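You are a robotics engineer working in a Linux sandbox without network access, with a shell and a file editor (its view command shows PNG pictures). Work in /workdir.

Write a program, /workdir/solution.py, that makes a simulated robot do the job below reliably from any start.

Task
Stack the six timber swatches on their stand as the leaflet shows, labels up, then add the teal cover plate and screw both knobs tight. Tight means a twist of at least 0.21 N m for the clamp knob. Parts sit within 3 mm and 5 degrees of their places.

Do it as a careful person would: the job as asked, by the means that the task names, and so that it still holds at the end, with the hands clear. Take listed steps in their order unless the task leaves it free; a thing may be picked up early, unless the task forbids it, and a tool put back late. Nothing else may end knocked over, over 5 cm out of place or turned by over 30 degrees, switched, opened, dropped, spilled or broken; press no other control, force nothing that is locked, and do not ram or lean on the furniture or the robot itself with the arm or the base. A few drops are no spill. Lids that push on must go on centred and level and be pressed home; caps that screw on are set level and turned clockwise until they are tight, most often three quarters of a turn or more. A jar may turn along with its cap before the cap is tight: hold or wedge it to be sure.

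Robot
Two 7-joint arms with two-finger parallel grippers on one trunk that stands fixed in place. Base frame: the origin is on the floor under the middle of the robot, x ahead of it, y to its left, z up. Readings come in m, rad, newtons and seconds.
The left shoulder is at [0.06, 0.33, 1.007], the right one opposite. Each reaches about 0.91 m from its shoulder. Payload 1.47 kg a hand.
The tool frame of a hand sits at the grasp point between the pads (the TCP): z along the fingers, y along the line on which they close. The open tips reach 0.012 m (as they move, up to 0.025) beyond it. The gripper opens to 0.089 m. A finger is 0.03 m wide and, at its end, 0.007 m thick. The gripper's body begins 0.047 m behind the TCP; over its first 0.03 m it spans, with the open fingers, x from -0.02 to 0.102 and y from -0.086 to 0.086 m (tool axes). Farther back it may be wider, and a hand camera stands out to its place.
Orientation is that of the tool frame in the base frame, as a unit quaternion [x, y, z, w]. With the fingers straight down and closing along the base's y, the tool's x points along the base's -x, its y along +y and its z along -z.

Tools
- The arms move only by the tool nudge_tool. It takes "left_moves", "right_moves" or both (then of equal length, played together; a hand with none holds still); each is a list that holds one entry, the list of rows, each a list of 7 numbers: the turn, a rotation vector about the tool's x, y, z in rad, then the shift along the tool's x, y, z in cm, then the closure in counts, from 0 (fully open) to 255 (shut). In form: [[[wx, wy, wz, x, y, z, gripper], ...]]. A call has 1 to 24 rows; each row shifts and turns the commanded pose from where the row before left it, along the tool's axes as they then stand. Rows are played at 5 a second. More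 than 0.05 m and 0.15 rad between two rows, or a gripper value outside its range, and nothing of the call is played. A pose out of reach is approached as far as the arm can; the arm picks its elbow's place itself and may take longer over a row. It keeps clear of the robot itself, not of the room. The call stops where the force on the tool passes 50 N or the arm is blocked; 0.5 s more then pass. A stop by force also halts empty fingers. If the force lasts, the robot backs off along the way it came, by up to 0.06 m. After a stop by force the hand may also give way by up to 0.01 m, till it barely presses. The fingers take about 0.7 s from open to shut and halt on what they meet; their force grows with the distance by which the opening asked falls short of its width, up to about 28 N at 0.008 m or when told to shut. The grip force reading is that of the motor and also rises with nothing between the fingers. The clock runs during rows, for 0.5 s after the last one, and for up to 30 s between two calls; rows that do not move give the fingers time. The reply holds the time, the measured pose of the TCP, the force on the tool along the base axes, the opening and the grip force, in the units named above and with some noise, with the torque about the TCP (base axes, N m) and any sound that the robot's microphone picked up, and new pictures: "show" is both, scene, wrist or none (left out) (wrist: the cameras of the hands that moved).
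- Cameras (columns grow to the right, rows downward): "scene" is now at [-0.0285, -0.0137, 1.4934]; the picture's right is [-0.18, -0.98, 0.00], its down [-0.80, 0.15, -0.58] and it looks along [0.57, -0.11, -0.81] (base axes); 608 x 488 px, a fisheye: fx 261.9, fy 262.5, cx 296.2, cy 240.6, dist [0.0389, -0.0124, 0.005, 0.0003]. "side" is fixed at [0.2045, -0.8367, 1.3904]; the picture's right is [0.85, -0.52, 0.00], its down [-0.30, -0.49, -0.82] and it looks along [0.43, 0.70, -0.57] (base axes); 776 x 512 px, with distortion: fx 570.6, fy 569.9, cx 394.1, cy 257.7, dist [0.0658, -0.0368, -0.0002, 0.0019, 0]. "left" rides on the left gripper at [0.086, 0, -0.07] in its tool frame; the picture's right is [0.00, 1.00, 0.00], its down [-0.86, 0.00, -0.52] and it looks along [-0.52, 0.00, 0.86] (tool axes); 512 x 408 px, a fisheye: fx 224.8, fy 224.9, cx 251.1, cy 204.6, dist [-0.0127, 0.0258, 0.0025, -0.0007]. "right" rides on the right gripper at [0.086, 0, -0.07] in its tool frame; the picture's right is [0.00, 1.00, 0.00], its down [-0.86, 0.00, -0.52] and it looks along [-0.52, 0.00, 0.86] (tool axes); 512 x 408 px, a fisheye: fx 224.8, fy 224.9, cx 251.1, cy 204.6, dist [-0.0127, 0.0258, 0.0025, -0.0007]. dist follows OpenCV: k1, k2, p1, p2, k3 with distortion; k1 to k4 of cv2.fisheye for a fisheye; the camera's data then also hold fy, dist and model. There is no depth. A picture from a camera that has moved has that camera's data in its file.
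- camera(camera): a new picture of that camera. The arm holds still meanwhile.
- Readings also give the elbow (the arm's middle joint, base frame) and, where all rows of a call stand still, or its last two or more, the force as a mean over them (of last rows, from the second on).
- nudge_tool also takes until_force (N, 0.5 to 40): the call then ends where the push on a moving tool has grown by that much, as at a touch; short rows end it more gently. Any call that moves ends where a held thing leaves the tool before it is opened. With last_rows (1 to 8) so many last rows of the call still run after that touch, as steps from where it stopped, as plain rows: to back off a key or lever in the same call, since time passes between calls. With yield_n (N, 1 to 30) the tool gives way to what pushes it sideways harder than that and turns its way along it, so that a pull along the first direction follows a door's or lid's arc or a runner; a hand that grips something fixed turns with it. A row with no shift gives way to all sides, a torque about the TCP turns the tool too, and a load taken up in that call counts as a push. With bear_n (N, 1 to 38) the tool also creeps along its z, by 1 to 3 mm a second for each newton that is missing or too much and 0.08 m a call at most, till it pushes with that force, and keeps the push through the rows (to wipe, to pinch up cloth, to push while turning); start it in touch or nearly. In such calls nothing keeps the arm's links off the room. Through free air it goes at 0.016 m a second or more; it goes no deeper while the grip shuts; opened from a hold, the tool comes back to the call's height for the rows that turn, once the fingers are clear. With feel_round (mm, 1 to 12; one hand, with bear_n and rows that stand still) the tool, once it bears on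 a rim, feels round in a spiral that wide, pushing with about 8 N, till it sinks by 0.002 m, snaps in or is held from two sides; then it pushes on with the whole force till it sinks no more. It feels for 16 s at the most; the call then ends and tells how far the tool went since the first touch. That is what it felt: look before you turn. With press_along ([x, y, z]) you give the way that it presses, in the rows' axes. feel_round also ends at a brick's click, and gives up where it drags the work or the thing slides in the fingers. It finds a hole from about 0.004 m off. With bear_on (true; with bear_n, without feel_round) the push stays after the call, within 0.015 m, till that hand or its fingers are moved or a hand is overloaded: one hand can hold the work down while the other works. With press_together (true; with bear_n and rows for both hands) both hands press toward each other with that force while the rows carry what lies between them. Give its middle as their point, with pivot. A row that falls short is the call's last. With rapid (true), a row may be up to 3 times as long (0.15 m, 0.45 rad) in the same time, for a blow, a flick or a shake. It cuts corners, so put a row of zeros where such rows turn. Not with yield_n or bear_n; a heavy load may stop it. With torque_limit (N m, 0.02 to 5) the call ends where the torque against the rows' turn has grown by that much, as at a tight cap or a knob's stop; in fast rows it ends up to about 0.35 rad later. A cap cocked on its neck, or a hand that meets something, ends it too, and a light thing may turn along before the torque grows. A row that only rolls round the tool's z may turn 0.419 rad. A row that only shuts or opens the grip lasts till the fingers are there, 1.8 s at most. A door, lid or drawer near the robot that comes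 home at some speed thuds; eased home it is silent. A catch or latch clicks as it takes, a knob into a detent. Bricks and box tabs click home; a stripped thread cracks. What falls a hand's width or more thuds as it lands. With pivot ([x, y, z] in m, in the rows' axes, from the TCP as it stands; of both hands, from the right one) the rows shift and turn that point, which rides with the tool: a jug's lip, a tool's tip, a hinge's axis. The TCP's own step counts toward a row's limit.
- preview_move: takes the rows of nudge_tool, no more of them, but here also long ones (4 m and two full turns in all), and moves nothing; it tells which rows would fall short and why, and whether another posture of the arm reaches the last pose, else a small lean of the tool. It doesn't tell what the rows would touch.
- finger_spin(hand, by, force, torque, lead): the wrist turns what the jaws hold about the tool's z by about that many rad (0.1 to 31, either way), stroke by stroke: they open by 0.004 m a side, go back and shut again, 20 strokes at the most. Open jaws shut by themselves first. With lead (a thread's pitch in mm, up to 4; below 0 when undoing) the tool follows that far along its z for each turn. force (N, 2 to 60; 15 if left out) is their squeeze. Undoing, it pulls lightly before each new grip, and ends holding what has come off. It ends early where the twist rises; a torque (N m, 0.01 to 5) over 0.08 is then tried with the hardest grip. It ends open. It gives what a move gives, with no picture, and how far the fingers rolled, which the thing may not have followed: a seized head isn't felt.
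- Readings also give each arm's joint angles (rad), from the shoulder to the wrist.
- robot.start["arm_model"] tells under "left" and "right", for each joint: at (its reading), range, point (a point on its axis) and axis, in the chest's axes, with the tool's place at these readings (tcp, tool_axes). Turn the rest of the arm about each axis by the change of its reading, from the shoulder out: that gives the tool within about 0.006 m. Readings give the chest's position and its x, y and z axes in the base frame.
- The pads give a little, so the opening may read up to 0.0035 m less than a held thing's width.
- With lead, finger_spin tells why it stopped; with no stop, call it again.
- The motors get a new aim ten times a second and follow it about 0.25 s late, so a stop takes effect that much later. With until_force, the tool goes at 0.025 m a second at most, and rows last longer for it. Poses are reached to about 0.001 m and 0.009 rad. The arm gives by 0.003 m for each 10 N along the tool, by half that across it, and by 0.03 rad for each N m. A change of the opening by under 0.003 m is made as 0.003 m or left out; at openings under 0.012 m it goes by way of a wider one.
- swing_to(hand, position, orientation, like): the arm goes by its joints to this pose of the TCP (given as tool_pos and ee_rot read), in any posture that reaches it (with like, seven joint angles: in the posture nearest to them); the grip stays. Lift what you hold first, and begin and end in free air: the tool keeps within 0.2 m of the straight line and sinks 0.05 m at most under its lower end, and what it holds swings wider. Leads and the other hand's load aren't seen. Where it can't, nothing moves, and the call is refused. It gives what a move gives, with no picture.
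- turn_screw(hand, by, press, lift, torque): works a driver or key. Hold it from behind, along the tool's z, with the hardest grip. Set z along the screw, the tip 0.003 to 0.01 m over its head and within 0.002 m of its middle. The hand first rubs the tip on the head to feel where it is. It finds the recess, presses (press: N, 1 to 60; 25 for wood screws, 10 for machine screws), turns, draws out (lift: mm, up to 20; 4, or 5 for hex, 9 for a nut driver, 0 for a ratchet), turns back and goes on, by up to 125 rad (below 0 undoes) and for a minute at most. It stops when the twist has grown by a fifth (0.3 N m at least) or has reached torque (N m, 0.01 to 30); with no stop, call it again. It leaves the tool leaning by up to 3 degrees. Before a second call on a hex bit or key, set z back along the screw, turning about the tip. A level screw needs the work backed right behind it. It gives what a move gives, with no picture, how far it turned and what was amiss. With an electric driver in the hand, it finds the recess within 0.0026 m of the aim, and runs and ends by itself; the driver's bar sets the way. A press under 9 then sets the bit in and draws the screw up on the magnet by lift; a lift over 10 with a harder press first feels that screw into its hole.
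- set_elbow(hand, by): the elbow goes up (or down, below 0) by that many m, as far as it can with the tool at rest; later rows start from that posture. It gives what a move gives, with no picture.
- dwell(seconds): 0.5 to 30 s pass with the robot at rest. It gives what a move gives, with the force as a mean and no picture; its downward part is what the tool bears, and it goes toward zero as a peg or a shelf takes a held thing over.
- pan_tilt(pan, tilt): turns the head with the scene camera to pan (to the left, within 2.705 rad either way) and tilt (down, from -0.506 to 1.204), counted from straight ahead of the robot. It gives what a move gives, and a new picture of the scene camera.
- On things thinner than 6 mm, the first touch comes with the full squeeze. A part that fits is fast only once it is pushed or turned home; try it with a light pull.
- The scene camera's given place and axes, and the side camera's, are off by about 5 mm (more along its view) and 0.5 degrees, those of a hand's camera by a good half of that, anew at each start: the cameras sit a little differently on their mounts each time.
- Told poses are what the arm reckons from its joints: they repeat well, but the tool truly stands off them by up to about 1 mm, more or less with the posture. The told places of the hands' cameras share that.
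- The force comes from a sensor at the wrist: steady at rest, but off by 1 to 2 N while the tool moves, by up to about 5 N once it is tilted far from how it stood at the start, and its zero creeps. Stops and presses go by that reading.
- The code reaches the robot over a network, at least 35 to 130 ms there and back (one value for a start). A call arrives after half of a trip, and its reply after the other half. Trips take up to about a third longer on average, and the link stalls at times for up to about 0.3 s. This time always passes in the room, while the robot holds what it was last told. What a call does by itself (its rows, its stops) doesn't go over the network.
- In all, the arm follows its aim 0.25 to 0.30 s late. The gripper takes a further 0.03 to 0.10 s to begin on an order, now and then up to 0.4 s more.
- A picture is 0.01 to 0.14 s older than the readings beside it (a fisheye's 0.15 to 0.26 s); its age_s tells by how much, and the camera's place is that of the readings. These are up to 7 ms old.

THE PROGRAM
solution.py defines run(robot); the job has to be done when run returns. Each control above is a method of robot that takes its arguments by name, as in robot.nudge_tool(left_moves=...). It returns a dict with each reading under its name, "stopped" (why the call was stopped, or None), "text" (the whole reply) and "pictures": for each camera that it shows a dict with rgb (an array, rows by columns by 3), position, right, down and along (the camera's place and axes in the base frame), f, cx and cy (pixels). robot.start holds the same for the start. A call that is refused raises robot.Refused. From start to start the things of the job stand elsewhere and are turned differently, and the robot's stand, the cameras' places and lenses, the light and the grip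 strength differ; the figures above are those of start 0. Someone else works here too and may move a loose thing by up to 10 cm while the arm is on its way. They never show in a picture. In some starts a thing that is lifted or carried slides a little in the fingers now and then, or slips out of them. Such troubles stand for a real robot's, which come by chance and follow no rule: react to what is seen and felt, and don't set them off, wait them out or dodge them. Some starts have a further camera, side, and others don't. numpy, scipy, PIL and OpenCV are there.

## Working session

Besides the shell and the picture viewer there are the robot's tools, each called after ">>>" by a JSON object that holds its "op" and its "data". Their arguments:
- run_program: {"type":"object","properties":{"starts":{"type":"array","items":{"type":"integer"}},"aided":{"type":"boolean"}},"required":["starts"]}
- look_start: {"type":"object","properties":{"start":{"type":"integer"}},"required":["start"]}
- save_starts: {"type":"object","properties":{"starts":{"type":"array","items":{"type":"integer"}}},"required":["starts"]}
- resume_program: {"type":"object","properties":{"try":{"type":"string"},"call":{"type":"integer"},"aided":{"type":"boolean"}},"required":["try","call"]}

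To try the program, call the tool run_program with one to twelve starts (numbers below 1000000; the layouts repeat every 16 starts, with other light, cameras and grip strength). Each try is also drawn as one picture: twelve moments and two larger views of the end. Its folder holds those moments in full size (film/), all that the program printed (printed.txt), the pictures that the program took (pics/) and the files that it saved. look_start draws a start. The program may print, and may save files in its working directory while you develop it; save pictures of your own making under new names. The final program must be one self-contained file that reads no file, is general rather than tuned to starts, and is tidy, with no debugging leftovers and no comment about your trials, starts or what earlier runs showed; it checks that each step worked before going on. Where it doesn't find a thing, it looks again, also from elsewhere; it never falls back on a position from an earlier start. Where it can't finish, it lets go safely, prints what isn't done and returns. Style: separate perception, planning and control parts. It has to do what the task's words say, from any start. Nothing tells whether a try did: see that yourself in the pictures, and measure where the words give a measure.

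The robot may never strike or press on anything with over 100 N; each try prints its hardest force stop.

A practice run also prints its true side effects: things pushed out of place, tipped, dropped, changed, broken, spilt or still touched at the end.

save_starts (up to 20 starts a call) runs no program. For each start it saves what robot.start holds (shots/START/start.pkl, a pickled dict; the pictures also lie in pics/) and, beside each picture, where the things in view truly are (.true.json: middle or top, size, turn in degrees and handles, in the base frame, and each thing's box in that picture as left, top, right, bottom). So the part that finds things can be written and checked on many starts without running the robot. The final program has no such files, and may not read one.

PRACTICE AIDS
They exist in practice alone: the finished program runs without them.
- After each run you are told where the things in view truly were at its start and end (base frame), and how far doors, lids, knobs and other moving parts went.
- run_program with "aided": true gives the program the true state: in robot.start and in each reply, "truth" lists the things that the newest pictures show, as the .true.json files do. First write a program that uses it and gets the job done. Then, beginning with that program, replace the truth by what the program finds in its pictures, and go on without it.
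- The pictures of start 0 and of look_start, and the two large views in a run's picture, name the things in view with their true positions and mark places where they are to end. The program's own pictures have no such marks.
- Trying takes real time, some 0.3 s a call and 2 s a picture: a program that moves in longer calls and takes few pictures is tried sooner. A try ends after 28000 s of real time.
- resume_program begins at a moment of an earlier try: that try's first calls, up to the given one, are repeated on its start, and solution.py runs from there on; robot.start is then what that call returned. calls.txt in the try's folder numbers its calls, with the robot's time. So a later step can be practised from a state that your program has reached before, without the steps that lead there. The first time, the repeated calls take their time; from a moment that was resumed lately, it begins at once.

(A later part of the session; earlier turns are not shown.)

```bash
cd /workdir/dev; cat p2_calib.py p3_find.py p4_plan.py
```

```text
def calibrate(views, poses, bench, bench_spread):
    """Adjusts a hand camera's mount, the bench height and the parts' places until all views agree.

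    Updates the views' mount and `poses` in place and returns the bench height.
    """
    mount, names, seed = views[0].mount, list(poses), bench
    jitter = np.zeros((len(views), 3))     # each told hand position is a little off
    spread = np.concatenate([[0.003] * 3, [0.006] * 3, [bench_spread], [0.01, 0.01, 0.1] * len(names),
                             np.full(jitter.size, 0.0003)])

    def unpack(step):
        moves, wobble = np.split(step[7:], [3 * len(names)])
        placed = {name: level((*poses[name][:2, 3] + (dx, dy), bench + step[6] + SHAPES[name].height), yaw_of(poses[name]) + turn)
                  for name, (dx, dy, turn) in zip(names, moves.reshape(-1, 3))}
        return mount + step[:6], placed, jitter + wobble.reshape(-1, 3)

    def residuals(step):
        new_mount, placed, wobble = unpack(step)
        cameras = [shifted(view.told @ rigid(new_mount[:3], new_mount[3:]), w) for view, w in zip(views, wobble)]
        return np.concatenate([edges.misses(placed[name], cameras[i]) for i, name, edges in matches])

    for search in ({0: 0.009, 1: 0.009, 5: 0.04}, {0: 0.003, 1: 0.003, 5: 0.02}):
        matches = []
        for i, view in enumerate(views):
            for name in names:
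                fit = fit_shape(SHAPES[name], poses[name], [view], LYING * (1, 1, 8, 1, 1, 1), search)
                if fit.count() >= 30 and fit.support() > 0.7:
                    edges = visible_edges(SHAPES[name], fit.pose, view)
                    edges.measure(fit.pose, 1.5)
                    matches.append((i, name, edges))
        if not matches:
            break
        weights = np.concatenate([edges.weight for _, _, edges in matches]) / 4
        for _ in range(2):
            offset = np.concatenate([mount, [bench - seed], np.zeros(3 * len(names)), jitter.ravel()])
            step = robust_step(residuals, len(spread), weights, spread, offset)
            mount[:], placed, jitter = unpack(step)
            poses.update(placed)
            bench += step[6]
    calibrate.dbg = jitter, residuals(0 * step), matches #dbg
    return bench


def shows_label(shape, pose, view):
    """Whether a swatch is white on its label and brown before and beside it; this pins down its length."""
    def blueness(xs, ys):
        points = apply(pose, [[[x, y, 0.0] for y in ys] for x in xs])
        colour = sample(view.rgb, view.project(points)).mean(1) + 6
        return np.log(colour[:, 2] / colour[:, 0])[view.sees(points).all(1)]

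    start, across = shape.mark[0, 0], (-0.016, -0.012, -0.008, 0.008, 0.012, 0.016)
    wood = blueness(np.arange(start - 0.006, -shape.length / 2 + 0.006, -0.004), across)
    label, rim = (blueness(start + np.array([0.004, 0.0065, 0.009]), ys) for ys in (across, (-0.022, 0.022)))
    if len(wood) < 6 or not len(label) or not len(rim):
        return False
    brown = np.median(wood)
    step = label.mean() - brown
    shows_label.dbg = step, (wood.max() - brown) / step, (rim.mean() - brown) / step #dbg
    return step > 0.15 and max(wood.max(), rim.mean()) - brown < 0.65 * step


def is_convincing(shape, fit, view):
    """Whether a fit shows this very part: its outline, its holes or studs and, on a swatch, its length."""
    if fit.count() < 20 or fit.support() < 0.65:
        return False
    if shape.kind == "stand":
        return fit.count("stud", "mark") >= 8 and fit.support("stud", "mark") > 0.55
    if shape.kind == "knob":
        return fit.count("side") >= 8 and fit.support("side") > 0.7
    if fit.count("hole") < 24 or fit.support("hole") < 0.68:
        return False
    return shape.kind == "cover" or (fit.count("mark") >= 5 and fit.support("mark") > 0.6
                                     and shows_label(shape, fit.pose, view))


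# ---- Finding parts by colour on a plan of the bench ----

class BenchPlan:
    """Views merged into a plan from above that tells for each cell how much it looks like each material."""
    CELL = 0.003

    def __init__(self, views, height):
        self.height = height
        self.cells = np.stack(np.meshgrid(np.arange(0.38, 0.98, self.CELL), np.arange(-0.85, 0.65, self.CELL), [height],
                                          indexing="ij"), -1)[:, :, 0]
        total, weights = 0, 1e-6
        for view in views:
            seen = view.sees(self.cells)
            weight = seen * unit(view.camera[:3, 3] - self.cells)[..., 2] ** 6
            colours = sample(cv2.GaussianBlur(view.rgb, (0, 0), 0.8), view.project(self.cells))
            total, weights = total + weight[..., None] * self.classify(colours, seen), weights + weight
        shares = (total / weights[..., None]).astype(np.float32)
        self.share = dict(zip(("bench", "swatch", "cover", "stand"), np.moveaxis(shares, -1, 0)))
        self.share["knob"] = self.share["stand"]

    @staticmethod
    def classify(colours, seen):
        """Colour ratios are taken relative to the pale blue bench top, which cancels the colour cast."""
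        red, green, blue = np.moveaxis(np.log(colours + 6), -1, 0)
        blueness, greenness = blue - red, green - (red + blue) / 2
        bright = seen & (blue > np.percentile(blue[seen], 50))
        top = bright & (blueness >= np.percentile(blueness[bright], 60))
        blueness, greenness, lightness = (x - np.median(x[top]) for x in (blueness, greenness, green))
        teal = ramp(greenness, 0.025, 0.06) * ramp(blueness, -0.3, -0.2)
        wood = ramp(blueness, -0.3, -0.42)
        grey = ramp(blueness, -0.08, -0.14) * (1 - wood) * (1 - teal) * ramp(lightness, 0.1, 0.0)
        bench = ramp(blueness, -0.14, -0.08) * (1 - teal) * ramp(lightness, -1.2, -0.8)
        return np.stack([bench, wood, teal, grey], -1)

    def bench_outline(self):
        """Corners of the bench top, anticlockwise."""
        mask = cv2.morphologyEx((self.share["bench"] > 0.6).astype(np.uint8), cv2.MORPH_OPEN, np.ones((5, 5), np.uint8))
        _, labels, stats, _ = cv2.connectedComponentsWithStats(mask)
        top = self.cells[labels == 1 + stats[1:, cv2.CC_STAT_AREA].argmax()]
        return cv2.convexHull(top[:, :2].astype(np.float32))[:, 0].astype(float)

    def candidates(self, shape, outline, taken, count):
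        """Likely poses of a shape on the bench top, best first, away from the parts in `taken`."""
        material = self.share[shape.kind].copy()
        for other, pose in taken:
            local = np.abs(apply(inverse(pose), self.cells))
            material[(local[..., 0] < other.length / 2 + 0.003) & (local[..., 1] < other.width / 2 + 0.003)] = 0
        reach = int(np.hypot(shape.length, shape.width) / 2 / self.CELL) + 5
        offsets = np.moveaxis(np.mgrid[-reach:reach + 1, -reach:reach + 1], 0, -1) * self.CELL
        yaws = np.arange(0, min(shape.symmetry, np.pi), np.radians(15 if shape.kind == "knob" else 5))
        responses = []
        for yaw in yaws:
            beyond = np.abs(offsets @ level((0, 0, 0), yaw)[:2, :2]) - (shape.length / 2, shape.width / 2)
            inside, rim = beyond.max(-1) < 0, (beyond.max(-1) > 0.003) & (beyond.max(-1) < 0.012)
            ends = rim & (beyond[..., 1] < 0)
            kernel = inside / inside.sum() - 0.5 * rim / rim.sum() - 0.3 * ends / ends.sum()
            responses.append(cv2.filter2D(material, -1, kernel, borderType=cv2.BORDER_CONSTANT))
        best, best_yaw = np.max(responses, 0) * (depth_inside(outline, self.cells) > 0), yaws[np.argmax(responses, 0)]
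        for _ in range(count):
            cell = np.unravel_index(best.argmax(), best.shape)
            if best[cell] < 0.25:
                return
            yield self.cells[cell][:2], best_yaw[cell]
            best[np.linalg.norm(self.cells - self.cells[cell], axis=-1) < 0.03] = 0


class Scene:
    """What is known of the bench: the poses of the stand and the loose parts, and what is on the studs."""

    def __init__(self):
        self.bench = BENCH_HEIGHT
        self.outline = None
        self.poses = {}
        self.stacked = []

    def missing(self):
        return [name for name in SHAPES if name not in self.poses and name not in self.stacked]

    def solids(self, but=()):
        """Boxes of everything that lies about or is stacked."""
        poses = dict(self.poses)
        if "stand" in poses:
            poses.update({name: poses["stand"] @ seat(name) for name in self.stacked})
        return [solid(SHAPES[name], pose) for name, pose in poses.items() if name not in but]

    def refit(self, name, views, guess, reach=0.008, hidden=()):
        spread = LYING * (1, 1, 2, 1, 1, 1)
        if name not in self.stacked:
            guess = level((*guess[:2, 3], self.bench + SHAPES[name].height), yaw_of(guess))
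        solids = [*self.solids(but=(name,)), *hidden]
        turn = 0.3 if SHAPES[name].kind == "knob" else 0.06
        return fit_shape(SHAPES[name], guess, views, spread, {0: reach, 1: reach, 5: turn}, solids)

    def confirm(self, name, view, hidden=()):
        """Measures a part anew; false where the view does not show it near its known place."""
        fit = self.refit(name, [view], self.poses[name], hidden=hidden)
        if not is_convincing(SHAPES[name], fit, view):
            note("unconfirmed", name, show(fit)) #dbg
            return False
        note("confirm", name, diff(self.poses[name], fit.pose), show(fit), truth_diff(name, fit.pose)) #dbg
        self.poses[name] = fit.pose
        return True

    def forget_moved(self, view):
        """Drops the parts whose known places the view shows well, but without them."""
        for name, pose in list(self.poses.items()):
            if np.linalg.norm(view.camera[:3, 3] - pose[:3, 3]) < 0.35:
                fit = self.refit(name, [view], pose, 0.004)
                if fit.count() >= (24 if name in KNOBS else 50) and fit.support() < 0.5:
                    note("forget", name, show(fit)) #dbg
                    del self.poses[name]

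    def find_missing(self, views):
        """Searches the views for the parts whose places are not known, and enters those that are found."""
        plan = BenchPlan(views, self.bench + 0.011)
        if self.outline is None:
            self.outline = plan.bench_outline()
        for name in self.missing():
            shape = SHAPES[name]
            taken = [(SHAPES[other], pose) for other, pose in self.poses.items()]
            fits = [self.convincing_fit(name, views, level((*place, self.bench + shape.height), yaw + end))
                    for place, yaw in plan.candidates(shape, self.outline, taken, 4)
                    for end in ((0, np.pi) if shape.symmetry > np.pi else (0,))]
            if any(fits):
                self.poses[name] = max(filter(None, fits), key=Fit.support).pose
                note("found", name, self.poses[name][:3, 3], truth_diff(name, self.poses[name])) #dbg

    def convincing_fit(self, name, views, guess):
        """The fit from the nearest view that gives a convincing one."""
        for view in sorted(views, key=lambda v: np.linalg.norm(v.camera[:3, 3] - guess[:3, 3]))[:2]:
            fit = self.refit(name, [view], guess, 0.015)
            if is_convincing(SHAPES[name], fit, view):
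                return fit
        return None


# ======================================================================================
# Planning
# ======================================================================================

SHOULDERS = {"left": np.array([0.06, 0.33, 1.007]), "right": np.array([0.06, -0.33, 1.007])}
ARM_LENGTH, WRIST_OFFSET, HAND_LENGTH = 0.649, 0.076, 0.247
SPARE_REACH = 0.012            # stretch that every planned pose leaves to the arm
MAX_ROLL = 2.5                 # of the hand, either way from pointing its camera away from the shoulder
LEANS = np.radians([0, 12, 24, 36])
FINGER_HALF_WIDTH = 0.015
FINGER_LIFT = 0.0018           # of the shut fingertips over the foot of what they hold
JAW_PLAY = 0.014               # how much wider than a part the jaws open around it
HOVER = 0.08                   # height over a grip from which the hand looks at the part


def spare_reach(side, tools):
    """How much stretch the arm has left at tool poses of shape (..., 4, 4)."""
    wrist = tools[..., :3, 3] - HAND_LENGTH * tools[..., :3, 2] - SHOULDERS[side]
    along = (wrist * tools[..., :3, 2]).sum(-1)
    across = np.sqrt((wrist ** 2).sum(-1) - along ** 2)
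    return ARM_LENGTH - np.hypot(along, across - WRIST_OFFSET)


def heading(side, tools):
    """Direction from the shoulder to the tool."""
    return np.arctan2(tools[..., 1, 3] - SHOULDERS[side][1], tools[..., 0, 3] - SHOULDERS[side][0])


def roll(side, tools):
    """The hand's turn from pointing its camera away from the shoulder; the last joint follows it."""
    return wrap(np.arctan2(tools[..., 0, 1], -tools[..., 1, 1]) - heading(side, tools))


def reachable(side, tools):
    """Whether the arm reaches these poses and the hovering places above them."""
    spare = np.minimum(spare_reach(side, tools), spare_reach(side, shifted(tools, HOVER * UP)))
    return (spare > SPARE_REACH) & (np.abs(roll(side, tools)) < MAX_ROLL)


def path(side, start, end, step, start_roll=None):
    """Evenly spaced tool poses on the straight way to `end`; the hand never rolls across its joint's stop."""
    start_roll = roll(side, start) if start_roll is None else start_roll
    swing = heading(side, end) + roll(side, end) - heading(side, start) - start_roll
    rest = turn_between(level((0, 0, 0), swing) @ start, end)
    shift = end[:3, 3] - start[:3, 3]
    count = max(1, int(np.ceil(max(np.linalg.norm(shift) / step, (abs(swing) + np.linalg.norm(rest)) / 0.14))))
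    turned = shifted(start, -start[:3, 3])
    return np.array([level(start[:3, 3] + share * shift, share * swing) @ turned @ rigid(turn=share * rest)
                     for share in np.arange(1, count + 1) / count])


# ---- Room for the hand ----

def hand_points(gap):
    """Points on the outside of the fingers and of the gripper's body, in the tool frame."""
    tip = tip_reach(gap)
    fingers = [(x, side * (gap / 2 + y), tip - back) for x in (-FINGER_HALF_WIDTH, 0, FINGER_HALF_WIDTH) for side in (-1, 1)
               for y, back in ((0, 0), (0.007, 0), (0.012, 0.02), (0.03, 0.045))]
    body = [(x, y, z) for z, rear in ((-0.047, -0.02), (-0.077, -0.045))
            for x in np.linspace(rear, 0.102, 6) for y in np.linspace(-1, 1, 7) * (gap / 2 + 0.045)]
    return np.array(fingers + body)


def part_points(shape):
    """Points around the foot of a part, in its frame."""
    rim = np.vstack([trace(shape.outline, 0.02)[0][:, :2], shape.outline])
    return np.column_stack([rim, np.full(len(rim), -shape.height)])


def carried(poses, points):
    """Points as they lie at each of the poses: shape (..., points, 3)."""
    return points @ np.swapaxes(poses[..., :3, :3], -1, -2) + poses[..., None, :3, 3]


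def clearance(points, solids):
    """The least distance from each set of points, of shape (..., points, 3), to any of the boxes."""
    least = np.full(points.shape[:-2], 1.0)
    for pose, low, high in solids:
        local = apply(inverse(pose), points)
        least = np.minimum(least, np.linalg.norm(local - np.clip(local, low, high), axis=-1).min(-1))
    return least


def stand_solids(stand):
    """The stand with all the room that its finished stack takes."""
    return [solid(SHAPES["stand"], stand), *(solid(SHAPES[name], stand @ seat(name)) for name in LAYERS + KNOBS)]


def obstacles(scene, but=()):
    """Everything on the bench, the studs included."""
    studs = [(scene.poses["stand"], np.array([STUD_X[0] - 0.005, -0.005, 0]), np.array([STUD_X[1] + 0.005, 0.005, STUD_HEIGHT]))
             ] if "stand" in scene.poses else []
    return scene.solids(but) + studs


def crossing_height(side, start, end, points, bench, solids):
    """The lowest TCP height at which the hand and its load, given as points, pass well over everything."""
    way = carried(np.concatenate([[start], path(side, start, end, 0.02)]), points)
    over_tcp = way - np.linspace(start[2, 3], end[2, 3], len(way))[:, None, None] * UP
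    lowest = bench + 0.03 - over_tcp[..., 2].min()
    for height in lowest + np.arange(0, 0.14, 0.01):
        if clearance(over_tcp + height * UP, solids).min() > 0.014:
            break
    return height


# ---- Grips, given as tool poses in the part's frame ----

def grip_at(shape, x, yaw, lean):
    """A grip across a part, with the lowest corner of the fingertips just above its foot."""
    tips = (x, 0, FINGER_LIFT + FINGER_HALF_WIDTH * np.sin(lean) - shape.height)
    return hand_pose(tips, yaw, lean) @ rigid((0, 0, -tip_reach(shape.width)))


def turns(shape):
    """The turns that leave a part looking the same."""
    return np.arange(0, 2 * np.pi - 0.01, shape.symmetry)


def stacking_grips(name):
    """Upright grips with which a part goes down the studs; the gripper's body must pass them."""
    shape = SHAPES[name]
    studs_stand_out = STUD_HEIGHT - seat(name)[2, 3] > 0.055
    x = max(0.0, shape.holes[-1] + 0.037) if studs_stand_out else 0.0
    return [level((0, 0, 0), turn) @ grip_at(shape, x, 0, 0) for turn in turns(shape)]


def moving_grips(name):
    """All grips that serve to move a part over the bench, the surest first."""
    shape = SHAPES[name]
    offsets = [x for x in (0, -0.025, 0.025, -0.05, 0.05, -0.075, 0.075) if abs(x) < max(shape.length / 2 - 0.02, 0.001)]
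    yaws = np.arange(0, 2 * np.pi - 0.01, min(shape.symmetry, np.pi))
    options = sorted(((x, lean) for x in offsets for lean in LEANS), key=lambda o: abs(o[0]) + 0.08 * o[1])
    return [grip_at(shape, x, yaw, lean) for x, lean in options for yaw in yaws]


def grip_room(side, name, tools, solids):
    """Free room around the open hand at each grip pose; nothing where the arm does not reach."""
    points = hand_points(SHAPES[name].width + JAW_PLAY)
    return reachable(side, tools) * clearance(carried(tools, points), solids)


def plan_stacking_grip(scene, name):
    """The grip with which the right hand can take a part straight to the studs, if there is one."""
    grips = np.array(stacking_grips(name))
    tools = scene.poses[name] @ grips
    room = grip_room("right", name, tools, obstacles(scene, but=(name,)))
    merit = np.minimum(room, 0.01) - 0.001 * np.abs(roll("right", tools))
    return grips[np.argmax(merit + (room > 0.002))] if room.max() > 0.002 else None


def plan_move(scene, name, stands):
    """How to bring a part to a free spot where the right hand can take it upright: (hand, grip, spot) or None.

    `stands` are the poses that the stand has or is going to pass through.
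    """
    shape, pose = SHAPES[name], scene.poses[name]
    others = obstacles(scene, but=(name,))
    reserved = others + [box for stand in stands for box in stand_solids(stand)]
    yaws = yaw_of(pose) + (np.radians(np.arange(-180, 180, 15)) if name in LAYERS else np.zeros(1))
    spots = np.array([level((0, 0, scene.bench + shape.height), yaw) for yaw in yaws])
    grid = np.array([rigid((x, y, 0)) for x in np.arange(0.42, 0.8, 0.0125) for y in np.arange(-0.6, 0.35, 0.0125)])
    spots = (grid[:, None] @ spots).reshape(-1, 4, 4)
    final = spots[:, None] @ np.array(stacking_grips(name))
    foot = carried(spots, part_points(shape))
    on_bench = depth_inside(scene.outline, foot).min(-1)
    keep = (on_bench > 0.012) & (spare_reach("right", shifted(final[:, 0], HOVER * UP)) > SPARE_REACH + 0.008)
    spots, final = spots[keep], final[keep]
    room = np.minimum(clearance(foot[keep], reserved), on_bench[keep])
    spots, final, room = spots[room > 0.004], final[room > 0.004], room[room > 0.004]
    room = np.minimum(room, grip_room("right", name, final, reserved).max(-1))
    effort = np.linalg.norm(spots[:, :2, 3] - pose[:2, 3], axis=1) + 0.04 * np.abs(wrap(np.arctan2(spots[:, 1, 0], spots[:, 0, 0]) - yaw_of(pose)))
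    for least_room in (0.005, 0.001):
        for grip in moving_grips(name):
            for side in ("right", "left"):
                if grip_room(side, name, pose @ grip, others) > least_room:
                    usable = np.minimum(room, grip_room(side, name, spots @ grip, others))
                    if len(usable) and usable.max() > least_room + 0.003:
                        merit = np.minimum(usable, 0.018) - 0.03 * effort + (usable > least_room + 0.003)
                        return side, grip, spots[merit.argmax()]
    return None


# ---- Moving the stand ----

def building_reach(stand):
    """Spare reach of the upright right hand at the worst of the places where it builds the stack."""
    tools = [stand @ hand_pose((x, 0, STUD_HEIGHT + 0.045), 0) for x in (STUD_X[0], 0.01)]
    return spare_reach("right", np.array(tools)).min()


def dragged(stand, direction, length, swivel):
    """The stand's poses, a centimetre apart, while it is drawn by its inner stud.

    The stud is off the middle, so the stand trails round it; `swivel` is 1 if the jaws let it turn freely.
    """
    poses, gyration = [stand], 0.07
    for _ in range(round(length / 0.01)):
        stud = apply(poses[-1], (STUD_X[1], 0, 0))
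        lever = stud - poses[-1][:3, 3]
        turn = swivel * np.cross(lever, 0.01 * direction)[2] / (gyration ** 2 + lever @ lever)
        poses.append(level(stud + 0.01 * direction, yaw_of(poses[-1]) + turn) @ rigid((-STUD_X[1], 0, 0)))
    return poses


def in_the_way(scene, stands):
    """The loose parts that the stand would come too close to at any of these poses."""
    plates = [solid(SHAPES["stand"], stand) for stand in stands]
    return [name for name, pose in scene.poses.items()
            if name != "stand" and clearance(apply(pose, part_points(SHAPES[name])), plates) < 0.005]


def plan_drag(scene):
    """The shift of the inner stud that brings the stand within reach, and the poses that it may pass through."""
    stand, plans = scene.poses["stand"], []
    for bearing in np.radians(np.arange(150, 241, 10)):
        direction = np.array([np.cos(bearing), np.sin(bearing), 0.0])
        reaches = [building_reach(pose) for pose in dragged(stand, direction, 0.25, 0.6)]
        if max(reaches) > SPARE_REACH + 0.012:
            length = 0.01 * np.argmax(np.array(reaches) > SPARE_REACH + 0.012)
            swept = [pose for swivel in (0.2, 1.0) for pose in dragged(stand, direction, length, swivel)[1:]]
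            hindrance = sum(0.03 if name in KNOBS or name == "cover" else 0.08 for name in in_the_way(scene, swept))
            plans.append((length + hindrance, length * direction, swept))
    return min(plans, key=lambda plan: plan[0])[1:]


def stud_grip(scene):
    """The tool pose that holds the inner stud from the robot's side, above anything that is stacked."""
    stand = scene.poses["stand"]
    stack = seat(scene.stacked[-1])[2, 3] if scene.stacked else 0.0
    place = apply(stand, (STUD_X[1], 0, max(STUD_HEIGHT - 0.022, stack + 0.034)))
    return hand_pose(place, wrap(yaw_of(stand) + np.pi / 2, np.pi), np.radians(30))


def plan_return(stand, home):
    """A leaning grip across the stack (in the stand's frame) and the pose nearest to home that it can bring it to."""
    grip = hand_pose((0.022, 0, 0.014), np.pi, np.radians(30)) @ rigid((0, 0, -tip_reach(0.05)))
    turn = wrap(yaw_of(home) - yaw_of(stand))
    for share in np.linspace(1, 0, 21):
        goal = level(stand[:3, 3] + share * (home[:3, 3] - stand[:3, 3]), yaw_of(stand) + turn)
        if spare_reach("right", goal @ grip) > SPARE_REACH / 2:
            break
    return grip, goal
```

```bash
cd /workdir/dev; cat p5_control.py p6_job.py dbg.py dv.py
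```

```text
# ======================================================================================
# Control
# ======================================================================================

class Arm:
    """One arm with its gripper and hand camera."""

    def __init__(self, robot, side):
        self.robot, self.side = robot, side
        self.reading = robot.start
        self.aim = self.pose           # the commanded pose, from which rows count
        self.opening = FULL_GAP        # as asked for
        self.mount = np.zeros(6)

    def read(self, key):
        return self.reading[f"{self.side}_{key}"]

    @property
    def pose(self):
        return rigid(self.read("tool_pos"), Rotation.from_quat(self.read("ee_rot")).as_rotvec())

    @property
    def gap(self):
        return self.read("finger_gap")

    def play(self, poses, **options):
        """Plays one row to each pose; false if the call was stopped."""
        closure = 255 * (1 - self.opening / FULL_GAP)
        for first in range(0, len(poses), 24):
            chain = [self.aim, *poses[first:first + 24]]
            rows = [[*turn_between(a, b).tolist(), *(100 * (inverse(a) @ b)[:3, 3]).tolist(), closure]
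                    for a, b in zip(chain, chain[1:])]
            self.reading = self.robot.nudge_tool(**{f"{self.side}_moves": [rows]}, **options)
            if self.reading["stopped"]:
                self.aim = self.pose
                return False
            self.aim = chain[-1]
        return True

    def move(self, target, step=0.035, rest=0, **options):
        """Goes straight to a pose, `step` metres a row, and stays for `rest` rows; false if it was stopped."""
        joint = self.read("joint angles")[6] * (1 if self.side == "left" else -1)
        poses = path(self.side, self.aim, target, step, joint + wrap(roll(self.side, self.aim) - joint))
        done = self.play([*poses, *[target] * rest], **options)
        trace_move(self, target, options) #dbg
        return done

    def rise(self, height, **options):
        return self.move(shifted(self.aim, height * UP), **options)

    def settle(self, target, point=(0, 0, 0), tolerance=0.0004):
        """Goes to a pose and corrects what a point that rides with the tool misses it by, sideways."""
        for _ in range(4):
            if not self.move(target, step=0.004, rest=3):
                return
            miss = apply(self.pose, point) - apply(target, point)
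            if np.linalg.norm(turn_between(self.pose, target)) > 0.012:
                self.aim = self.pose
            elif np.linalg.norm(miss[:2]) > tolerance or abs(miss[2]) > 2 * tolerance:
                self.aim = shifted(self.aim, 0.7 * miss)
            else:
                return

    def jaws(self, opening):
        self.opening = min(opening, FULL_GAP)
        self.play([self.aim])

    def look(self):
        """A picture taken at rest."""
        self.play([self.aim] * 2, show="wrist")
        view = View(self.reading["pictures"][self.side], self.pose, self.gap, self.mount)
        keep_view(self, view) #dbg
        return view


# ======================================================================================
# The job
# ======================================================================================

ATTEMPTS = 6
PARKED = {"left": hand_pose((0.42, 0.40, 1.02), 0), "right": hand_pose((0.42, -0.42, 1.02), 0)}
SURVEY = [(side, hand_pose((0.56, y, 0.96), 0, np.radians(25))) for side, y in (("left", 0.16), ("right", -0.42), ("right", -0.13))]
CLOSER_LOOKS = [(side, hand_pose((0.62, y, 0.92), yaw, np.radians(15))) for yaw in (0.0, 0.9, -0.9)
                for side, y in (("right", -0.25), ("right", -0.05), ("right", -0.48), ("left", 0.08), ("left", 0.28))]
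CALIBRATION = {"right": [hand_pose((0.66, -0.16, 0.90), yaw) for yaw in np.radians([110, 0, -110])],
               "left": [hand_pose((0.68, 0.20, 0.89), yaw) for yaw in np.radians([80, -80])]}


class Unfinished(Exception):
    """The job cannot go on."""


class Slipped(Exception):
    """The hand has lost what it held."""


@dataclass
class Load:
    """A part in a hand, with its pose in the tool frame."""
    name: str
    pose: np.ndarray


class Job:
    def __init__(self, robot):
        self.arms = {side: Arm(robot, side) for side in SHOULDERS}
        self.right = self.arms["right"]
        self.active = None             # the arm that is out over the bench
        self.load = None
        self.scene = Scene()
        self.home = None               # where the stand stood before it was drawn closer

    # ---- Getting about ----

    def travel(self, arm, target):
        """Takes a hand over everything to a pose in free air; the other hand makes room first."""
        if self.active not in (None, arm):
            self.park()
        self.active = arm
        points = hand_points(max(arm.gap, arm.opening))
        if self.load:
            points = np.vstack([points, apply(self.load.pose, part_points(SHAPES[self.load.name]))])
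            height = crossing_height(arm.side, arm.aim, target, points, self.scene.bench, obstacles(self.scene))
        else:
            height = self.scene.bench + STUD_HEIGHT + 0.05
        ends = [shifted(pose, max(height - pose[2, 3], 0) * UP) for pose in (arm.aim, target)]
        stops = [*ends, target] if distance(arm.aim, target) > 0.012 or np.linalg.norm(turn_between(arm.aim, target)) > 0.1 else [target]
        for stop in stops:
            if not np.allclose(stop, arm.aim):
                arrived = arm.move(stop)
                self.check_load(arm)
                if not arrived:
                    raise Unfinished(f"the {arm.side} arm was stopped: {arm.reading['stopped']}")

    def park(self):
        if self.active:
            self.travel(self.active, PARKED[self.active.side])
            self.active = None

    def look_from(self, side, pose):
        arm = self.arms[side]
        arm.opening = FULL_GAP
        self.travel(arm, pose)
        return arm.look()

    # ---- Finding things ----

    def survey(self):
        """Finds the parts, and calibrates both hand cameras and the bench height on them."""
        self.right.move(PARKED["right"])
        views = {"left": [], "right": []}
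        for side, pose in SURVEY:
            views[side].append(self.look_from(side, pose))
            if side == "left" or len(views[side]) == 2:
                views[side] += [self.look_from(side, pose) for pose in CALIBRATION[side]]
        self.scene.find_missing(views["left"][:1] + views["right"][:2])
        if self.scene.missing():
            self.scene.find_missing(views["left"][1:] + views["right"][2:])
        for side, spread in (("right", 0.002), ("left", 0.0003)):
            self.scene.bench = calibrate(views[side], self.scene.poses, self.scene.bench, spread)
            note("calibrated", side, self.arms[side].mount * 1000, self.scene.bench, np.median(np.abs(calibrate.dbg[1])), len(calibrate.dbg[2])) #dbg

    def locate(self, name):
        """Makes sure that a part's place is known, looking from ever other places if it is not."""
        for side, pose in [*SURVEY[::-1], *CLOSER_LOOKS]:
            if name in self.scene.poses:
                return
            self.update(self.look_from(side, pose))
        if name not in self.scene.poses:
            raise Unfinished(f"the {name} is nowhere to be seen")

    def update(self, view):
        self.scene.forget_moved(view)
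        if self.scene.missing():
            self.scene.find_missing([view])

    def recognise(self, name, view):
        """Measures a part from close by; false if it is not where it was, in which case the view is searched."""
        before = self.scene.poses[name]
        if not self.scene.confirm(name, view):
            del self.scene.poses[name]
        self.update(view)
        return name in self.scene.poses and distance(before, self.scene.poses[name]) < 0.012 and \
            abs(wrap(yaw_of(before) - yaw_of(self.scene.poses[name]), SHAPES[name].symmetry)) < 0.4

    # ---- Taking and putting down ----

    def check_load(self, arm):
        if self.load and arm.gap < SHAPES[self.load.name].width - 0.008:
            note("SLIPPED", self.load.name, arm.gap) #dbg
            self.load = None
            arm.rise(0.03)
            arm.jaws(FULL_GAP)
            raise Slipped

    def pick(self, arm, name, grip):
        """Takes a part with the given grip; false if it has to be planned anew."""
        shape, scene = SHAPES[name], self.scene
        arm.opening = FULL_GAP
        self.travel(arm, shifted(scene.poses[name] @ grip, HOVER * UP))
        if not self.recognise(name, arm.look()):
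            return False
        arm.opening = shape.width + JAW_PLAY
        arm.move(shifted(scene.poses[name] @ grip, 0.025 * UP))
        target = scene.poses[name] @ grip
        arm.move(target, step=0.005, until_force=4)
        if arm.pose[2, 3] > target[2, 3] + 0.003:
            arm.rise(HOVER)
            return False
        arm.settle(target, tolerance=0.0007)
        arm.jaws(0.0)
        if abs(arm.gap - shape.width) > 0.004:
            arm.jaws(max(arm.gap, shape.width) + JAW_PLAY)
            arm.rise(HOVER)
            return False
        lying = inverse(arm.pose) @ scene.poses.pop(name)
        centred = inverse(grip)
        centred[[0, 2], 3] = lying[[0, 2], 3]
        self.load = Load(name, centred)
        arm.rise(0.03, step=0.015)
        self.check_load(arm)
        return True

    def measure_load(self, arm, view):
        """Finds how the held part sits between the fingers now."""
        self.check_load(arm)
        shape = SHAPES[self.load.name]
        fit = fit_shape(shape, view.tool @ self.load.pose, [view], HELD, {0: 0.006, 2: 0.003, 4: 0.06})
        note("held", self.load.name, diff(view.tool @ self.load.pose, fit.pose), show(fit)) #dbg
        if fit.support() > 0.6:
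            self.load.pose = inverse(view.tool) @ fit.pose

    def put_down(self, arm, spot):
        shape = SHAPES[self.load.name]
        self.travel(arm, shifted(spot @ inverse(self.load.pose), 0.03 * UP))
        self.measure_load(arm, arm.look())
        target = spot @ inverse(self.load.pose)
        arm.move(shifted(target, 0.01 * UP))
        arm.move(shifted(target, -0.004 * UP), step=0.003, until_force=3)
        self.check_load(arm)
        left = arm.pose @ self.load.pose
        self.scene.poses[self.load.name] = level((*left[:2, 3], spot[2, 3]), yaw_of(left))
        self.load = None
        arm.jaws(shape.width + JAW_PLAY)
        arm.rise(0.05)

    def move_aside(self, name, stands):
        """One attempt to bring a part to a spot that is clear of these stand poses and good to take it from."""
        plan = plan_move(self.scene, name, stands)
        if plan is None:
            raise Unfinished(f"there is no way to get at the {name}")
        side, grip, spot = plan
        note("move", name, side, "lean", np.degrees(tilt_of(grip)), "x", grip[0, 3], "to", spot[:2, 3], np.degrees(yaw_of(spot))) #dbg
        if self.pick(self.arms[side], name, grip):
            self.put_down(self.arms[side], spot)

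    def fetch(self, name):
        """Gets a part into the right hand, gripped as it goes onto the studs."""
        for _ in range(2 * ATTEMPTS):
            self.locate("stand")
            self.locate(name)
            grip = plan_stacking_grip(self.scene, name)
            try:
                if grip is None:
                    self.move_aside(name, [self.scene.poses["stand"]])
                elif self.pick(self.right, name, grip):
                    return
            except Slipped:
                pass
        raise Unfinished(f"the {name} could not be picked up")

    # ---- The stand ----

    def bring_stand_within_reach(self):
        """Draws the stand closer by its inner stud, after clearing its way."""
        scene, arm = self.scene, self.right
        for _ in range(4 * ATTEMPTS):
            self.locate("stand")
            if building_reach(scene.poses["stand"]) > SPARE_REACH:
                return
            shift, swept = plan_drag(scene)
            hindrances = in_the_way(scene, swept)
            note("drag", shift, hindrances, building_reach(scene.poses["stand"])) #dbg
            if hindrances:
                try:
                    self.move_aside(hindrances[0], swept)
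                except Slipped:
                    for name in scene.missing():
                        self.locate(name)
                continue
            if not self.recognise("stand", self.look_from("right", stud_grip(scene) @ rigid((0, 0, -0.08)))):
                continue
            if in_the_way(scene, swept):
                continue
            if self.home is None:
                self.home = scene.poses["stand"]
            grip = stud_grip(scene)
            arm.opening = 0.028
            arm.move(grip @ rigid((0, 0, -0.055)))
            if arm.move(grip, step=0.005, until_force=4):
                arm.jaws(0.0)
                arm.move(shifted(arm.aim, shift + 0.007 * unit(shift)), step=0.005)
                arm.move(arm.pose)
                arm.jaws(0.028)
                scene.poses["stand"] = dragged(scene.poses["stand"], unit(shift), np.linalg.norm(shift), 0.6)[-1]
            arm.move(arm.aim @ rigid((0, 0, -0.08)))
            arm.jaws(FULL_GAP)
            self.recognise("stand", arm.look())
        raise Unfinished("the stand could not be brought within reach")

    # ---- Stacking ----

    def over_studs(self, name):
        """The tool pose with the held part lined up just above the stud tips, and the way down to its seat."""
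        tool = self.scene.poses["stand"] @ seat(name) @ inverse(self.load.pose)
        way_down = STUD_HEIGHT - seat(name)[2, 3] + SHAPES[name].height
        return shifted(tool, way_down * UP), way_down

    def stack(self, name):
        arm, scene, shape = self.right, self.scene, SHAPES[name]
        self.bring_stand_within_reach()
        self.fetch(name)
        if shape.kind != "swatch":
            options = [self.load.pose @ level((0, 0, 0), turn) for turn in turns(shape)]
            self.load.pose = max(options, key=lambda pose: pose[0, 0])
        tips, way_down = self.over_studs(name)
        aside = -0.085 * scene.poses["stand"][:3, 1]
        self.travel(arm, shifted(tips, aside + 0.015 * UP))
        view = arm.look()
        self.measure_load(arm, view)
        held = [solid(shape, view.tool @ self.load.pose)]
        before = scene.poses["stand"] #dbg
        scene.confirm("stand", view, held)
        scene.poses["stand"] = before #dbg
        tips, way_down = self.over_studs(name)
        arm.move(shifted(tips, 0.012 * UP))
        for dx, dy in ((0, 0), (0, 0), (1, 0), (-1, 0), (0, 1), (0, -1)):
            self.measure_load(arm, arm.look())
            tips, way_down = self.over_studs(name)
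            tips = tips @ rigid((0.001 * dx, 0.001 * dy, 0))
            arm.settle(shifted(tips, 0.004 * UP), apply(self.load.pose, (np.mean(shape.holes), 0, -shape.height)))
            arm.move(shifted(tips, -0.008 * UP), step=0.002, until_force=2.5)
            if arm.pose[2, 3] < tips[2, 3] - 0.005:
                break
            note("BLOCKED", name, (arm.pose[2, 3] - tips[2, 3]) * 1000) #dbg
            if name in KNOBS:
                return
            arm.rise(0.01)
        else:
            raise Unfinished(f"the {name} does not go onto the studs")
        if name in KNOBS:
            return
        seated = shifted(tips, -way_down * UP)
        for _ in range(ATTEMPTS):
            arm.move(shifted(seated, -0.003 * UP), step=0.005, until_force=5)
            if arm.pose[2, 3] < seated[2, 3] + 0.002:
                break
        note("seated", name, (arm.pose[2, 3] - seated[2, 3]) * 1000) #dbg
        self.load = None
        scene.stacked.append(name)
        arm.jaws(shape.width + JAW_PLAY)
        arm.move(shifted(tips, 0.015 * UP))
        arm.jaws(FULL_GAP)
        view = arm.look()
        scene.confirm("stand", view)
        fit = scene.refit(name, [view], scene.poses["stand"] @ seat(name), 0.003, ) #dbg
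        note("layer", name, diff(scene.poses["stand"] @ seat(name), fit.pose), show(fit)) #dbg


def run(robot):
    job = Job(robot)
    job = resume(job, robot) #dbg
    if not job.scene.poses:
        job.survey()
    checkpoint(job, "survey") #dbg
    job.bring_stand_within_reach()
    job.scene.confirm("stand", job.look_from("right", job.scene.poses["stand"] @ hand_pose((0, 0, STUD_HEIGHT + 0.04), 0)))
    checkpoint(job, "drawn") #dbg
    for name in LAYERS + KNOBS[:1]:
        if name not in job.scene.stacked:
            job.stack(name)
            checkpoint(job, name) #dbg


# ---- development helpers ----
import pickle, os, sys
np.set_printoptions(precision=4, suppress=True, linewidth=220)
DBG = dict(truth={}, n=0, time=0.0, calls=0, verbose=False)
def note(*a):
    print('[%d %.0f]' % (DBG['calls'], DBG['time']), *[np.round(x, 4) if isinstance(x, (float, np.floating, np.ndarray)) else x for x in a], flush=True)
def show(f): return ' '.join('%s:%d/%.2f' % (k.replace(' end', 'E'), f.shown[k], f.support(k)) for k in sorted(map(str, f.shown)))
def diff(a, b):
    return 'd(%s|%s)' % (' '.join('%.1f' % v for v in 1000 * (inverse(a) @ b)[:3, 3]), ' '.join('%.0f' % v for v in 1000 * turn_between(a, b)))
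def truth_diff(name, pose):
    key = 'swatch stand' if name == 'stand' else 'clamp' if name in KNOBS else name
    c = [t for t in DBG['truth'].get('all', []) if t['name'].startswith(key)]
    if not c: return ''
    t = min(c, key=lambda t: np.linalg.norm(np.array(t['centre'][:2]) - pose[:2, 3]))
    return 'T(%.1f %.1f %.1f)' % (*(1000 * (pose[:2, 3] - t['centre'][:2])), np.degrees(wrap(yaw_of(pose) - np.radians(t['yaw']) + (np.pi / 8 if name in KNOBS else 0), min(np.pi, SHAPES[name].symmetry))))
def trace_move(arm, target, options):
    if DBG['verbose'] or (arm.reading['stopped'] and 'until_force' not in options):
        note('   ', arm.side[0], target[:3, 3], diff(target, arm.pose), 'F', arm.read('ft_force'), arm.read('ft_torque'), 'g', arm.gap, options or '', (arm.reading['stopped'] or '')[:200 if 'until_force' not in options else 18])
def keep_view(arm, view):
    if 'truth' in arm.reading: DBG['truth']['all'] = arm.reading['truth']
    job = DBG.get('job')
    if job is None: return
    with open('view_%04d.pkl' % DBG['calls'], 'wb') as f:
        pickle.dump(dict(pic=arm.reading['pictures'][arm.side], tool=view.tool, gap=view.gap, mount=arm.mount.copy(), side=arm.side, poses=dict(job.scene.poses), stacked=list(job.scene.stacked),
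                         load=job.load and (job.load.name, job.load.pose.copy()), bench=job.scene.bench, outline=job.scene.outline, truth=arm.reading.get('truth')), f)
class Counting:
    def __init__(s, robot): s._r = robot; s.start = robot.start; s.Refused = robot.Refused
    def __getattr__(s, k):
        f = getattr(s._r, k)
        def call(*a, **kw):
            r = f(*a, **kw); DBG['calls'] += 1; DBG['time'] = r.get('time', DBG['time'])
            for key in r:
                if 'sound' in key or 'hear' in key: note('SOUND', r[key])
            return r
        return call
def checkpoint(job, tag):
    note('== checkpoint', tag)
    st = dict(scene=job.scene.__dict__, home=job.home, load=job.load and (job.load.name, job.load.pose), active=job.active and job.active.side,
              arms={s: (a.mount, a.opening) for s, a in job.arms.items()}, calls=DBG['calls'])
    pickle.dump(st, open('cp_%s.pkl' % tag.replace(' ', '_'), 'wb'))
def resume(job, robot):
    DBG['job'] = job; DBG['verbose'] = VERBOSE
    c = Counting(robot)
    for a in job.arms.values(): a.robot = c
    if RESUME:
        st = pickle.load(open(RESUME, 'rb')); job.scene.__dict__.update(st['scene']); job.home = st['home']; job.load = st['load'] and Load(*st['load'])
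        job.active = job.arms.get(st['active']); DBG['calls'] = st['calls']
        for s, (m, o) in st['arms'].items(): job.arms[s].mount[:] = m; job.arms[s].opening = o
    return job
import pickle, json, glob, sys, os
src=''.join(open(f'/workdir/dev/{f}').read() for f in sorted(os.listdir('/workdir/dev')) if f[0]=='p' and f[1].isdigit() and f.endswith('.py'))
src+=open('/workdir/dev/dbg.py').read()
open('/tmp/sol_all.py','w').write(src)
exec(compile(src,'/tmp/sol_all.py','exec'))
np.set_printoptions(precision=4, suppress=True, linewidth=200)
def truth(i):
    th={}
    for f in glob.glob(f'/workdir/shots/{i%16}/pics/*.true.json'):
        for t in json.load(open(f))['things']: th[(t['name'],tuple(t['centre']))]=t
    out={}; k=0
    for key in sorted(th):
        t=th[key]; n=t['name'].split()[0]
        if n=='swatch': n='stand'
        if n=='clamp': n=KNOBS[k]; k+=1
        out[n]=level([*t['centre'][:2],.74+SHAPES[n].height],np.radians(t['yaw']))
    return out
def load(run,side,mount=None):
    mount=np.zeros(6) if mount is None else mount
    vs=[]
    for l in pickle.load(open(f'/workdir/runs/{run}/log_{side}.pkl','rb')):
        T=np.eye(4); T[:3,3],T[:3,:3]=l['pose']
        v=View(l['pic'],T,l['reply'][side+'_finger_gap'],mount); v.tag=l['tag']; vs.append(v)
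    return vs
def overlay(v,things,k=2,solids=(),mask=False):
    im=cv2.resize(v.rgb[...,::-1].astype(np.uint8),None,fx=k,fy=k,interpolation=cv2.INTER_CUBIC)
    for n,T in things.items():
        e=visible_edges(SHAPES[n],T,v,solids)
        for q in e.pixels(T): cv2.circle(im,tuple(np.round(((q+.5)*k-.5)*16).astype(int)),16,(0,0,255),-1,cv2.LINE_AA,4)
    if mask:
        a=np.stack(np.meshgrid(np.linspace(-1.3,1.3,130),np.linspace(-1,1,100)),-1).reshape(-1,2); r=np.linalg.norm(a,axis=1,keepdims=True)
        X=apply(v.camera,np.hstack([a/r*np.sin(r),np.cos(r)])*.3)
        for q in v.project(X[~v.sees(X,solids)]): cv2.circle(im,tuple(np.round(q*k).astype(int)),1,(0,255,0),-1)
    return im
def tile(ims,n,path='/tmp/a.png'):
    ims=list(ims); ims+=[np.zeros_like(ims[0])]*(-len(ims)%n)
    cv2.imwrite(path,np.vstack([np.hstack(ims[i:i+n]) for i in range(0,len(ims),n)]))

def loadview(run,n):
    d=pickle.load(open(f'/workdir/runs/{run}/view_{n:04d}.pkl','rb'))
    v=View(d['pic'],d['tool'],d['gap'],d['mount']); sc=Scene(); sc.poses=d['poses']; sc.stacked=d['stacked']; sc.bench=d['bench']; sc.outline=d['outline']
    v.d=d; return v,sc
def viewnums(run): return sorted(int(f[-8:-4]) for f in glob.glob(f'/workdir/runs/{run}/view_*.pkl'))
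```

```bash
cd /workdir/dev; for f in x2.py x3.py x4.py t7.py t9.py; do echo "# $f"; cat $f; done; ls ../runs ../shots; ls ../runs/008_start6 | head -30
```

```text
# x2.py

def run(robot):
    job = resume(Job(robot), robot); arm = job.right; sc = job.scene; sc.bench = .7405
    name = 'first knob'; shape = KNOB
    sc.confirm("stand", job.look_from("right", sc.poses["stand"] @ hand_pose((0, 0, STUD_HEIGHT + 0.045), 0)))
    job.fetch(name)
    job.load.pose = max([job.load.pose @ level((0, 0, 0), t) for t in turns(shape)], key=lambda p: p[0, 0])
    tips, down = job.over_studs(name)
    job.travel(arm, shifted(tips, .012 * UP))
    job.measure_load(arm, arm.look()); print(job.load.pose)
    tips, down = job.over_studs(name)
    arm.settle(shifted(tips, .004 * UP), job.load.pose[:3, 3])
    arm.move(shifted(tips, -.014 * UP), step=.002, until_force=3)
    note('below tips', (tips[2, 3] - arm.pose[2, 3]) * 1000)
    arm.look(); print([t for t in arm.reading['truth'] if 'knob' in t['name'] or 'stand' in t['name']])
    checkpoint(job, 'on stud')
    for i in range(5):
        r = arm.reading = arm.robot.finger_spin(hand='right', by=6.28, force=30, torque=0.28, lead=1.25); arm.aim = arm.pose; arm.opening = arm.gap
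        print({k: v for k, v in r.items() if not k.startswith('left') and k not in ('text', 'truth', 'pictures') and 'chest' not in k})
        if i == 0: print(r['text'])
        arm.look(); print([t for t in arm.reading['truth'] if 'knob' in t['name'] or 'stand' in t['name']])
# x3.py

def run(robot):
    job = resume(Job(robot), robot); arm = job.right; sc = job.scene
    def rep(r):
        print({k: v for k, v in r.items() if not k.startswith('left') and k not in ('text', 'truth', 'pictures') and 'chest' not in k and 'joint' not in k and 'elbow' not in k and 'head' not in k})
    def tr():
        arm.look(); print([(t['centre'], t['yaw']) for t in arm.reading['truth'] if 'knob' in t['name'] or 'stand' in t['name']])
    arm.opening = .043
    t = hand_pose(arm.pose[:3, 3], yaw_of(arm.pose)); t[:2, 3] = (sc.poses['stand'] @ seat('first knob'))[:2, 3]
    arm.settle(t)
    r = arm.reading = arm.robot.finger_spin(hand='right', by=12, force=30, torque=0.28, lead=1.25); arm.aim = arm.pose; arm.opening = arm.gap
    rep(r); print(r['text'][-400:]); tr()
    r = arm.reading = arm.robot.finger_spin(hand='right', by=3, force=30, torque=0.28, lead=1.25); arm.aim = arm.pose; arm.opening = arm.gap
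    rep(r); tr()
    v = arm.look()
    f = fit_shape(KNOB, sc.poses['stand'] @ seat('first knob') @ level((0,0,0), 0), [v], LYING * (1,1,5,1,1,3), {0: .002, 1: .002, 5: .4})
    note('knob', diff(sc.poses['stand'] @ seat('first knob'), f.pose), show(f))
    y = yaw_of(t) + wrap(yaw_of(f.pose) - yaw_of(t), np.pi / 4)
    arm.settle(hand_pose((*t[:2, 3], arm.pose[2, 3]), y)); rep(arm.reading)
    arm.jaws(0); arm.play([arm.aim] * 3); rep(arm.reading)
    for i in range(14):
        arm.play([arm.aim @ rigid(turn=(0, 0, .01))] * 2); note(i, np.degrees(yaw_of(arm.pose)), arm.read('ft_torque'), arm.gap, arm.read('ft_force'))
        if abs(arm.read('ft_torque')[2]) > .33: break
    arm.jaws(.043); tr()
# x4.py

def run(robot):
    job = resume(Job(robot), robot); arm = job.right; sc = job.scene; DBG['verbose'] = False
    def tr():
        arm.look(); print([(t['centre'], t['yaw']) for t in arm.reading['truth'] if 'knob' in t['name'] or 'stand' in t['name'] or 'cover' in t['name']])
    arm.opening = .043
    t = hand_pose(arm.pose[:3, 3], yaw_of(arm.pose)); t[:2, 3] = (sc.poses['stand'] @ seat('first knob'))[:2, 3]
    arm.settle(t)
    r = arm.reading = arm.robot.finger_spin(hand='right', by=5.0, force=30, torque=0.2, lead=1.25); arm.aim = arm.pose; arm.opening = arm.gap
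    print(r['stopped'], r['fingers rolled']); tr()
    v = arm.look()
    f = fit_shape(KNOB, sc.poses['stand'] @ seat('first knob'), [v], LYING * (1,1,5,1,1,3), {0: .002, 1: .002, 5: .4})
    y = 0.6 + wrap(yaw_of(f.pose) - 0.6, np.pi / 4)
    arm.settle(hand_pose((*f.pose[:2, 3], arm.pose[2, 3]), y))
    note('zero', arm.read('ft_torque'))
    arm.jaws(0); arm.play([arm.aim] * 3)
    for i in range(48):
        a = arm.aim @ rigid(turn=(0, 0, .05))
        arm.play([a] * 3); note(i, np.degrees(yaw_of(arm.pose)), arm.read('ft_torque'), arm.gap, arm.read('ft_force'), arm.reading['stopped'])
        if i % 8 == 7: tr()
    arm.jaws(.043); tr()
# t7.py
from dv import *
import time
def draw(sc,swept=()):
    im=np.full((600,1200,3),255,np.uint8)
    P=lambda p: np.round(np.stack([(0.5-p[:,1])*1000,(1.0-p[:,0])*1000],1)).astype(np.int32)
    cv2.polylines(im,[P(sc.outline)],True,(200,150,0),1)
    for T in swept: cv2.polylines(im,[P(apply(T,np.c_[SHAPES['stand'].outline,np.zeros(4)]))],True,(200,200,200),1)
    for n,T in sc.poses.items():
        o=SHAPES[n].outline; cv2.polylines(im,[P(apply(T,np.c_[o,np.zeros(len(o))]))],True,(0,0,0),2); cv2.putText(im,n[:5],tuple(P(T[None,:3,3])[0]),0,.5,(0,0,255))
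    return im
ims=[]
for s in range(16):
    sc=Scene(); sc.poses=truth(s); sc.outline=rectangle(.515,.96,-.7,.475); t0=time.time(); out=[]
    shift,swept=plan_drag(sc); home=sc.poses['stand']
    for n in in_the_way(sc,swept):
        p=plan_move(sc,n,swept)
        if p is None: out.append(n+' NONE'); continue
        out.append('%s>%s%.0f'%(n[:3],p[0][0],np.degrees(tilt_of(p[1])))); sc.poses[n]=p[2]
    sc.poses['stand']=dragged(sc.poses['stand'],unit(shift),np.linalg.norm(shift),.6)[-1]
    ims.append(cv2.resize(draw(sc,swept),None,fx=.4,fy=.4,interpolation=cv2.INTER_AREA)); out.append('|')
    for n in LAYERS+KNOBS:
        if plan_stacking_grip(sc,n) is None:
            p=plan_move(sc,n,[sc.poses['stand']])
            if p is None: out.append(n+' NONE')
            else:
                out.append('%s>%s%.0f,%.0f(%.2f %.2f %.0f)'%(n[:3],p[0][0],np.degrees(tilt_of(p[1])),1000*apply(p[1],(0,0,.023))[0],*p[2][:2,3],np.degrees(yaw_of(p[2])))); sc.poses[n]=p[2]
                assert plan_stacking_grip(sc,n) is not None
        del sc.poses[n]; sc.stacked.append(n)
    g,goal=plan_return(sc.poses['stand'],home)
    print(s,'%.1fs'%(time.time()-t0),shift[:2].round(3),' '.join(out),'ret %.0f'%(1000*distance(goal,home)))
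tile(ims,4)
# t9.py
from dv import *
def crop(run,n,point,name=None,half=45,k=5,gam=.6,things=None):
    v,sc=loadview(run,n); v.rgb=255*(v.rgb/255)**gam
    P=point(v,sc); c=v.project(P)
    im=overlay(v,things(v,sc) if things else {},k=k)
    im=cv2.copyMakeBorder(im,half*k,half*k,half*k,half*k,cv2.BORDER_CONSTANT)
    x,y=(c*k).astype(int); return im[y:y+2*half*k,x:x+2*half*k]
if __name__=='__main__':
    stud=lambda i,z: (lambda v,sc: apply(sc.poses['stand'],(STUD_X[i],0,z)))
    held=lambda v,sc: (v.tool@v.d['load'][1])[:3,3]
    hl=lambda v,sc: {v.d['load'][0]:v.tool@v.d['load'][1]}
    ims=[crop('007_start9',292,stud(1,.07)),crop('007_start9',266,stud(1,.07)),crop('007_start9',39,stud(1,.09),half=15,k=15),
         crop('007_start9',305,held,things=hl),crop('007_start6',310,held,things=hl),crop('007_start6',302,lambda v,sc: sc.poses['first knob'][:3,3],things=lambda v,sc:{'first knob':sc.poses['first knob']})]
    tile(ims,3)
../runs:
002_start0
003_start0
004_start0
004_start10
004_start11
004_start12
004_start2
004_start3
004_start4
004_start5
004_start6
004_start9
005_start8
006_start8
007_start1
007_start6
007_start9
008_start6
009_start6
010_start6

../shots:
0
1
10
11
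12
13
14
15
2
3
4
5
6
7
8
9
calls.txt
cp_on_stud.pkl
film
film.png
pics
printed.txt
solution.py
view_0301.pkl
view_0304.pkl
view_0313.pkl
view_0319.pkl
view_0321.pkl
view_0323.pkl
view_0325.pkl
view_0327.pkl
view_0329.pkl
```

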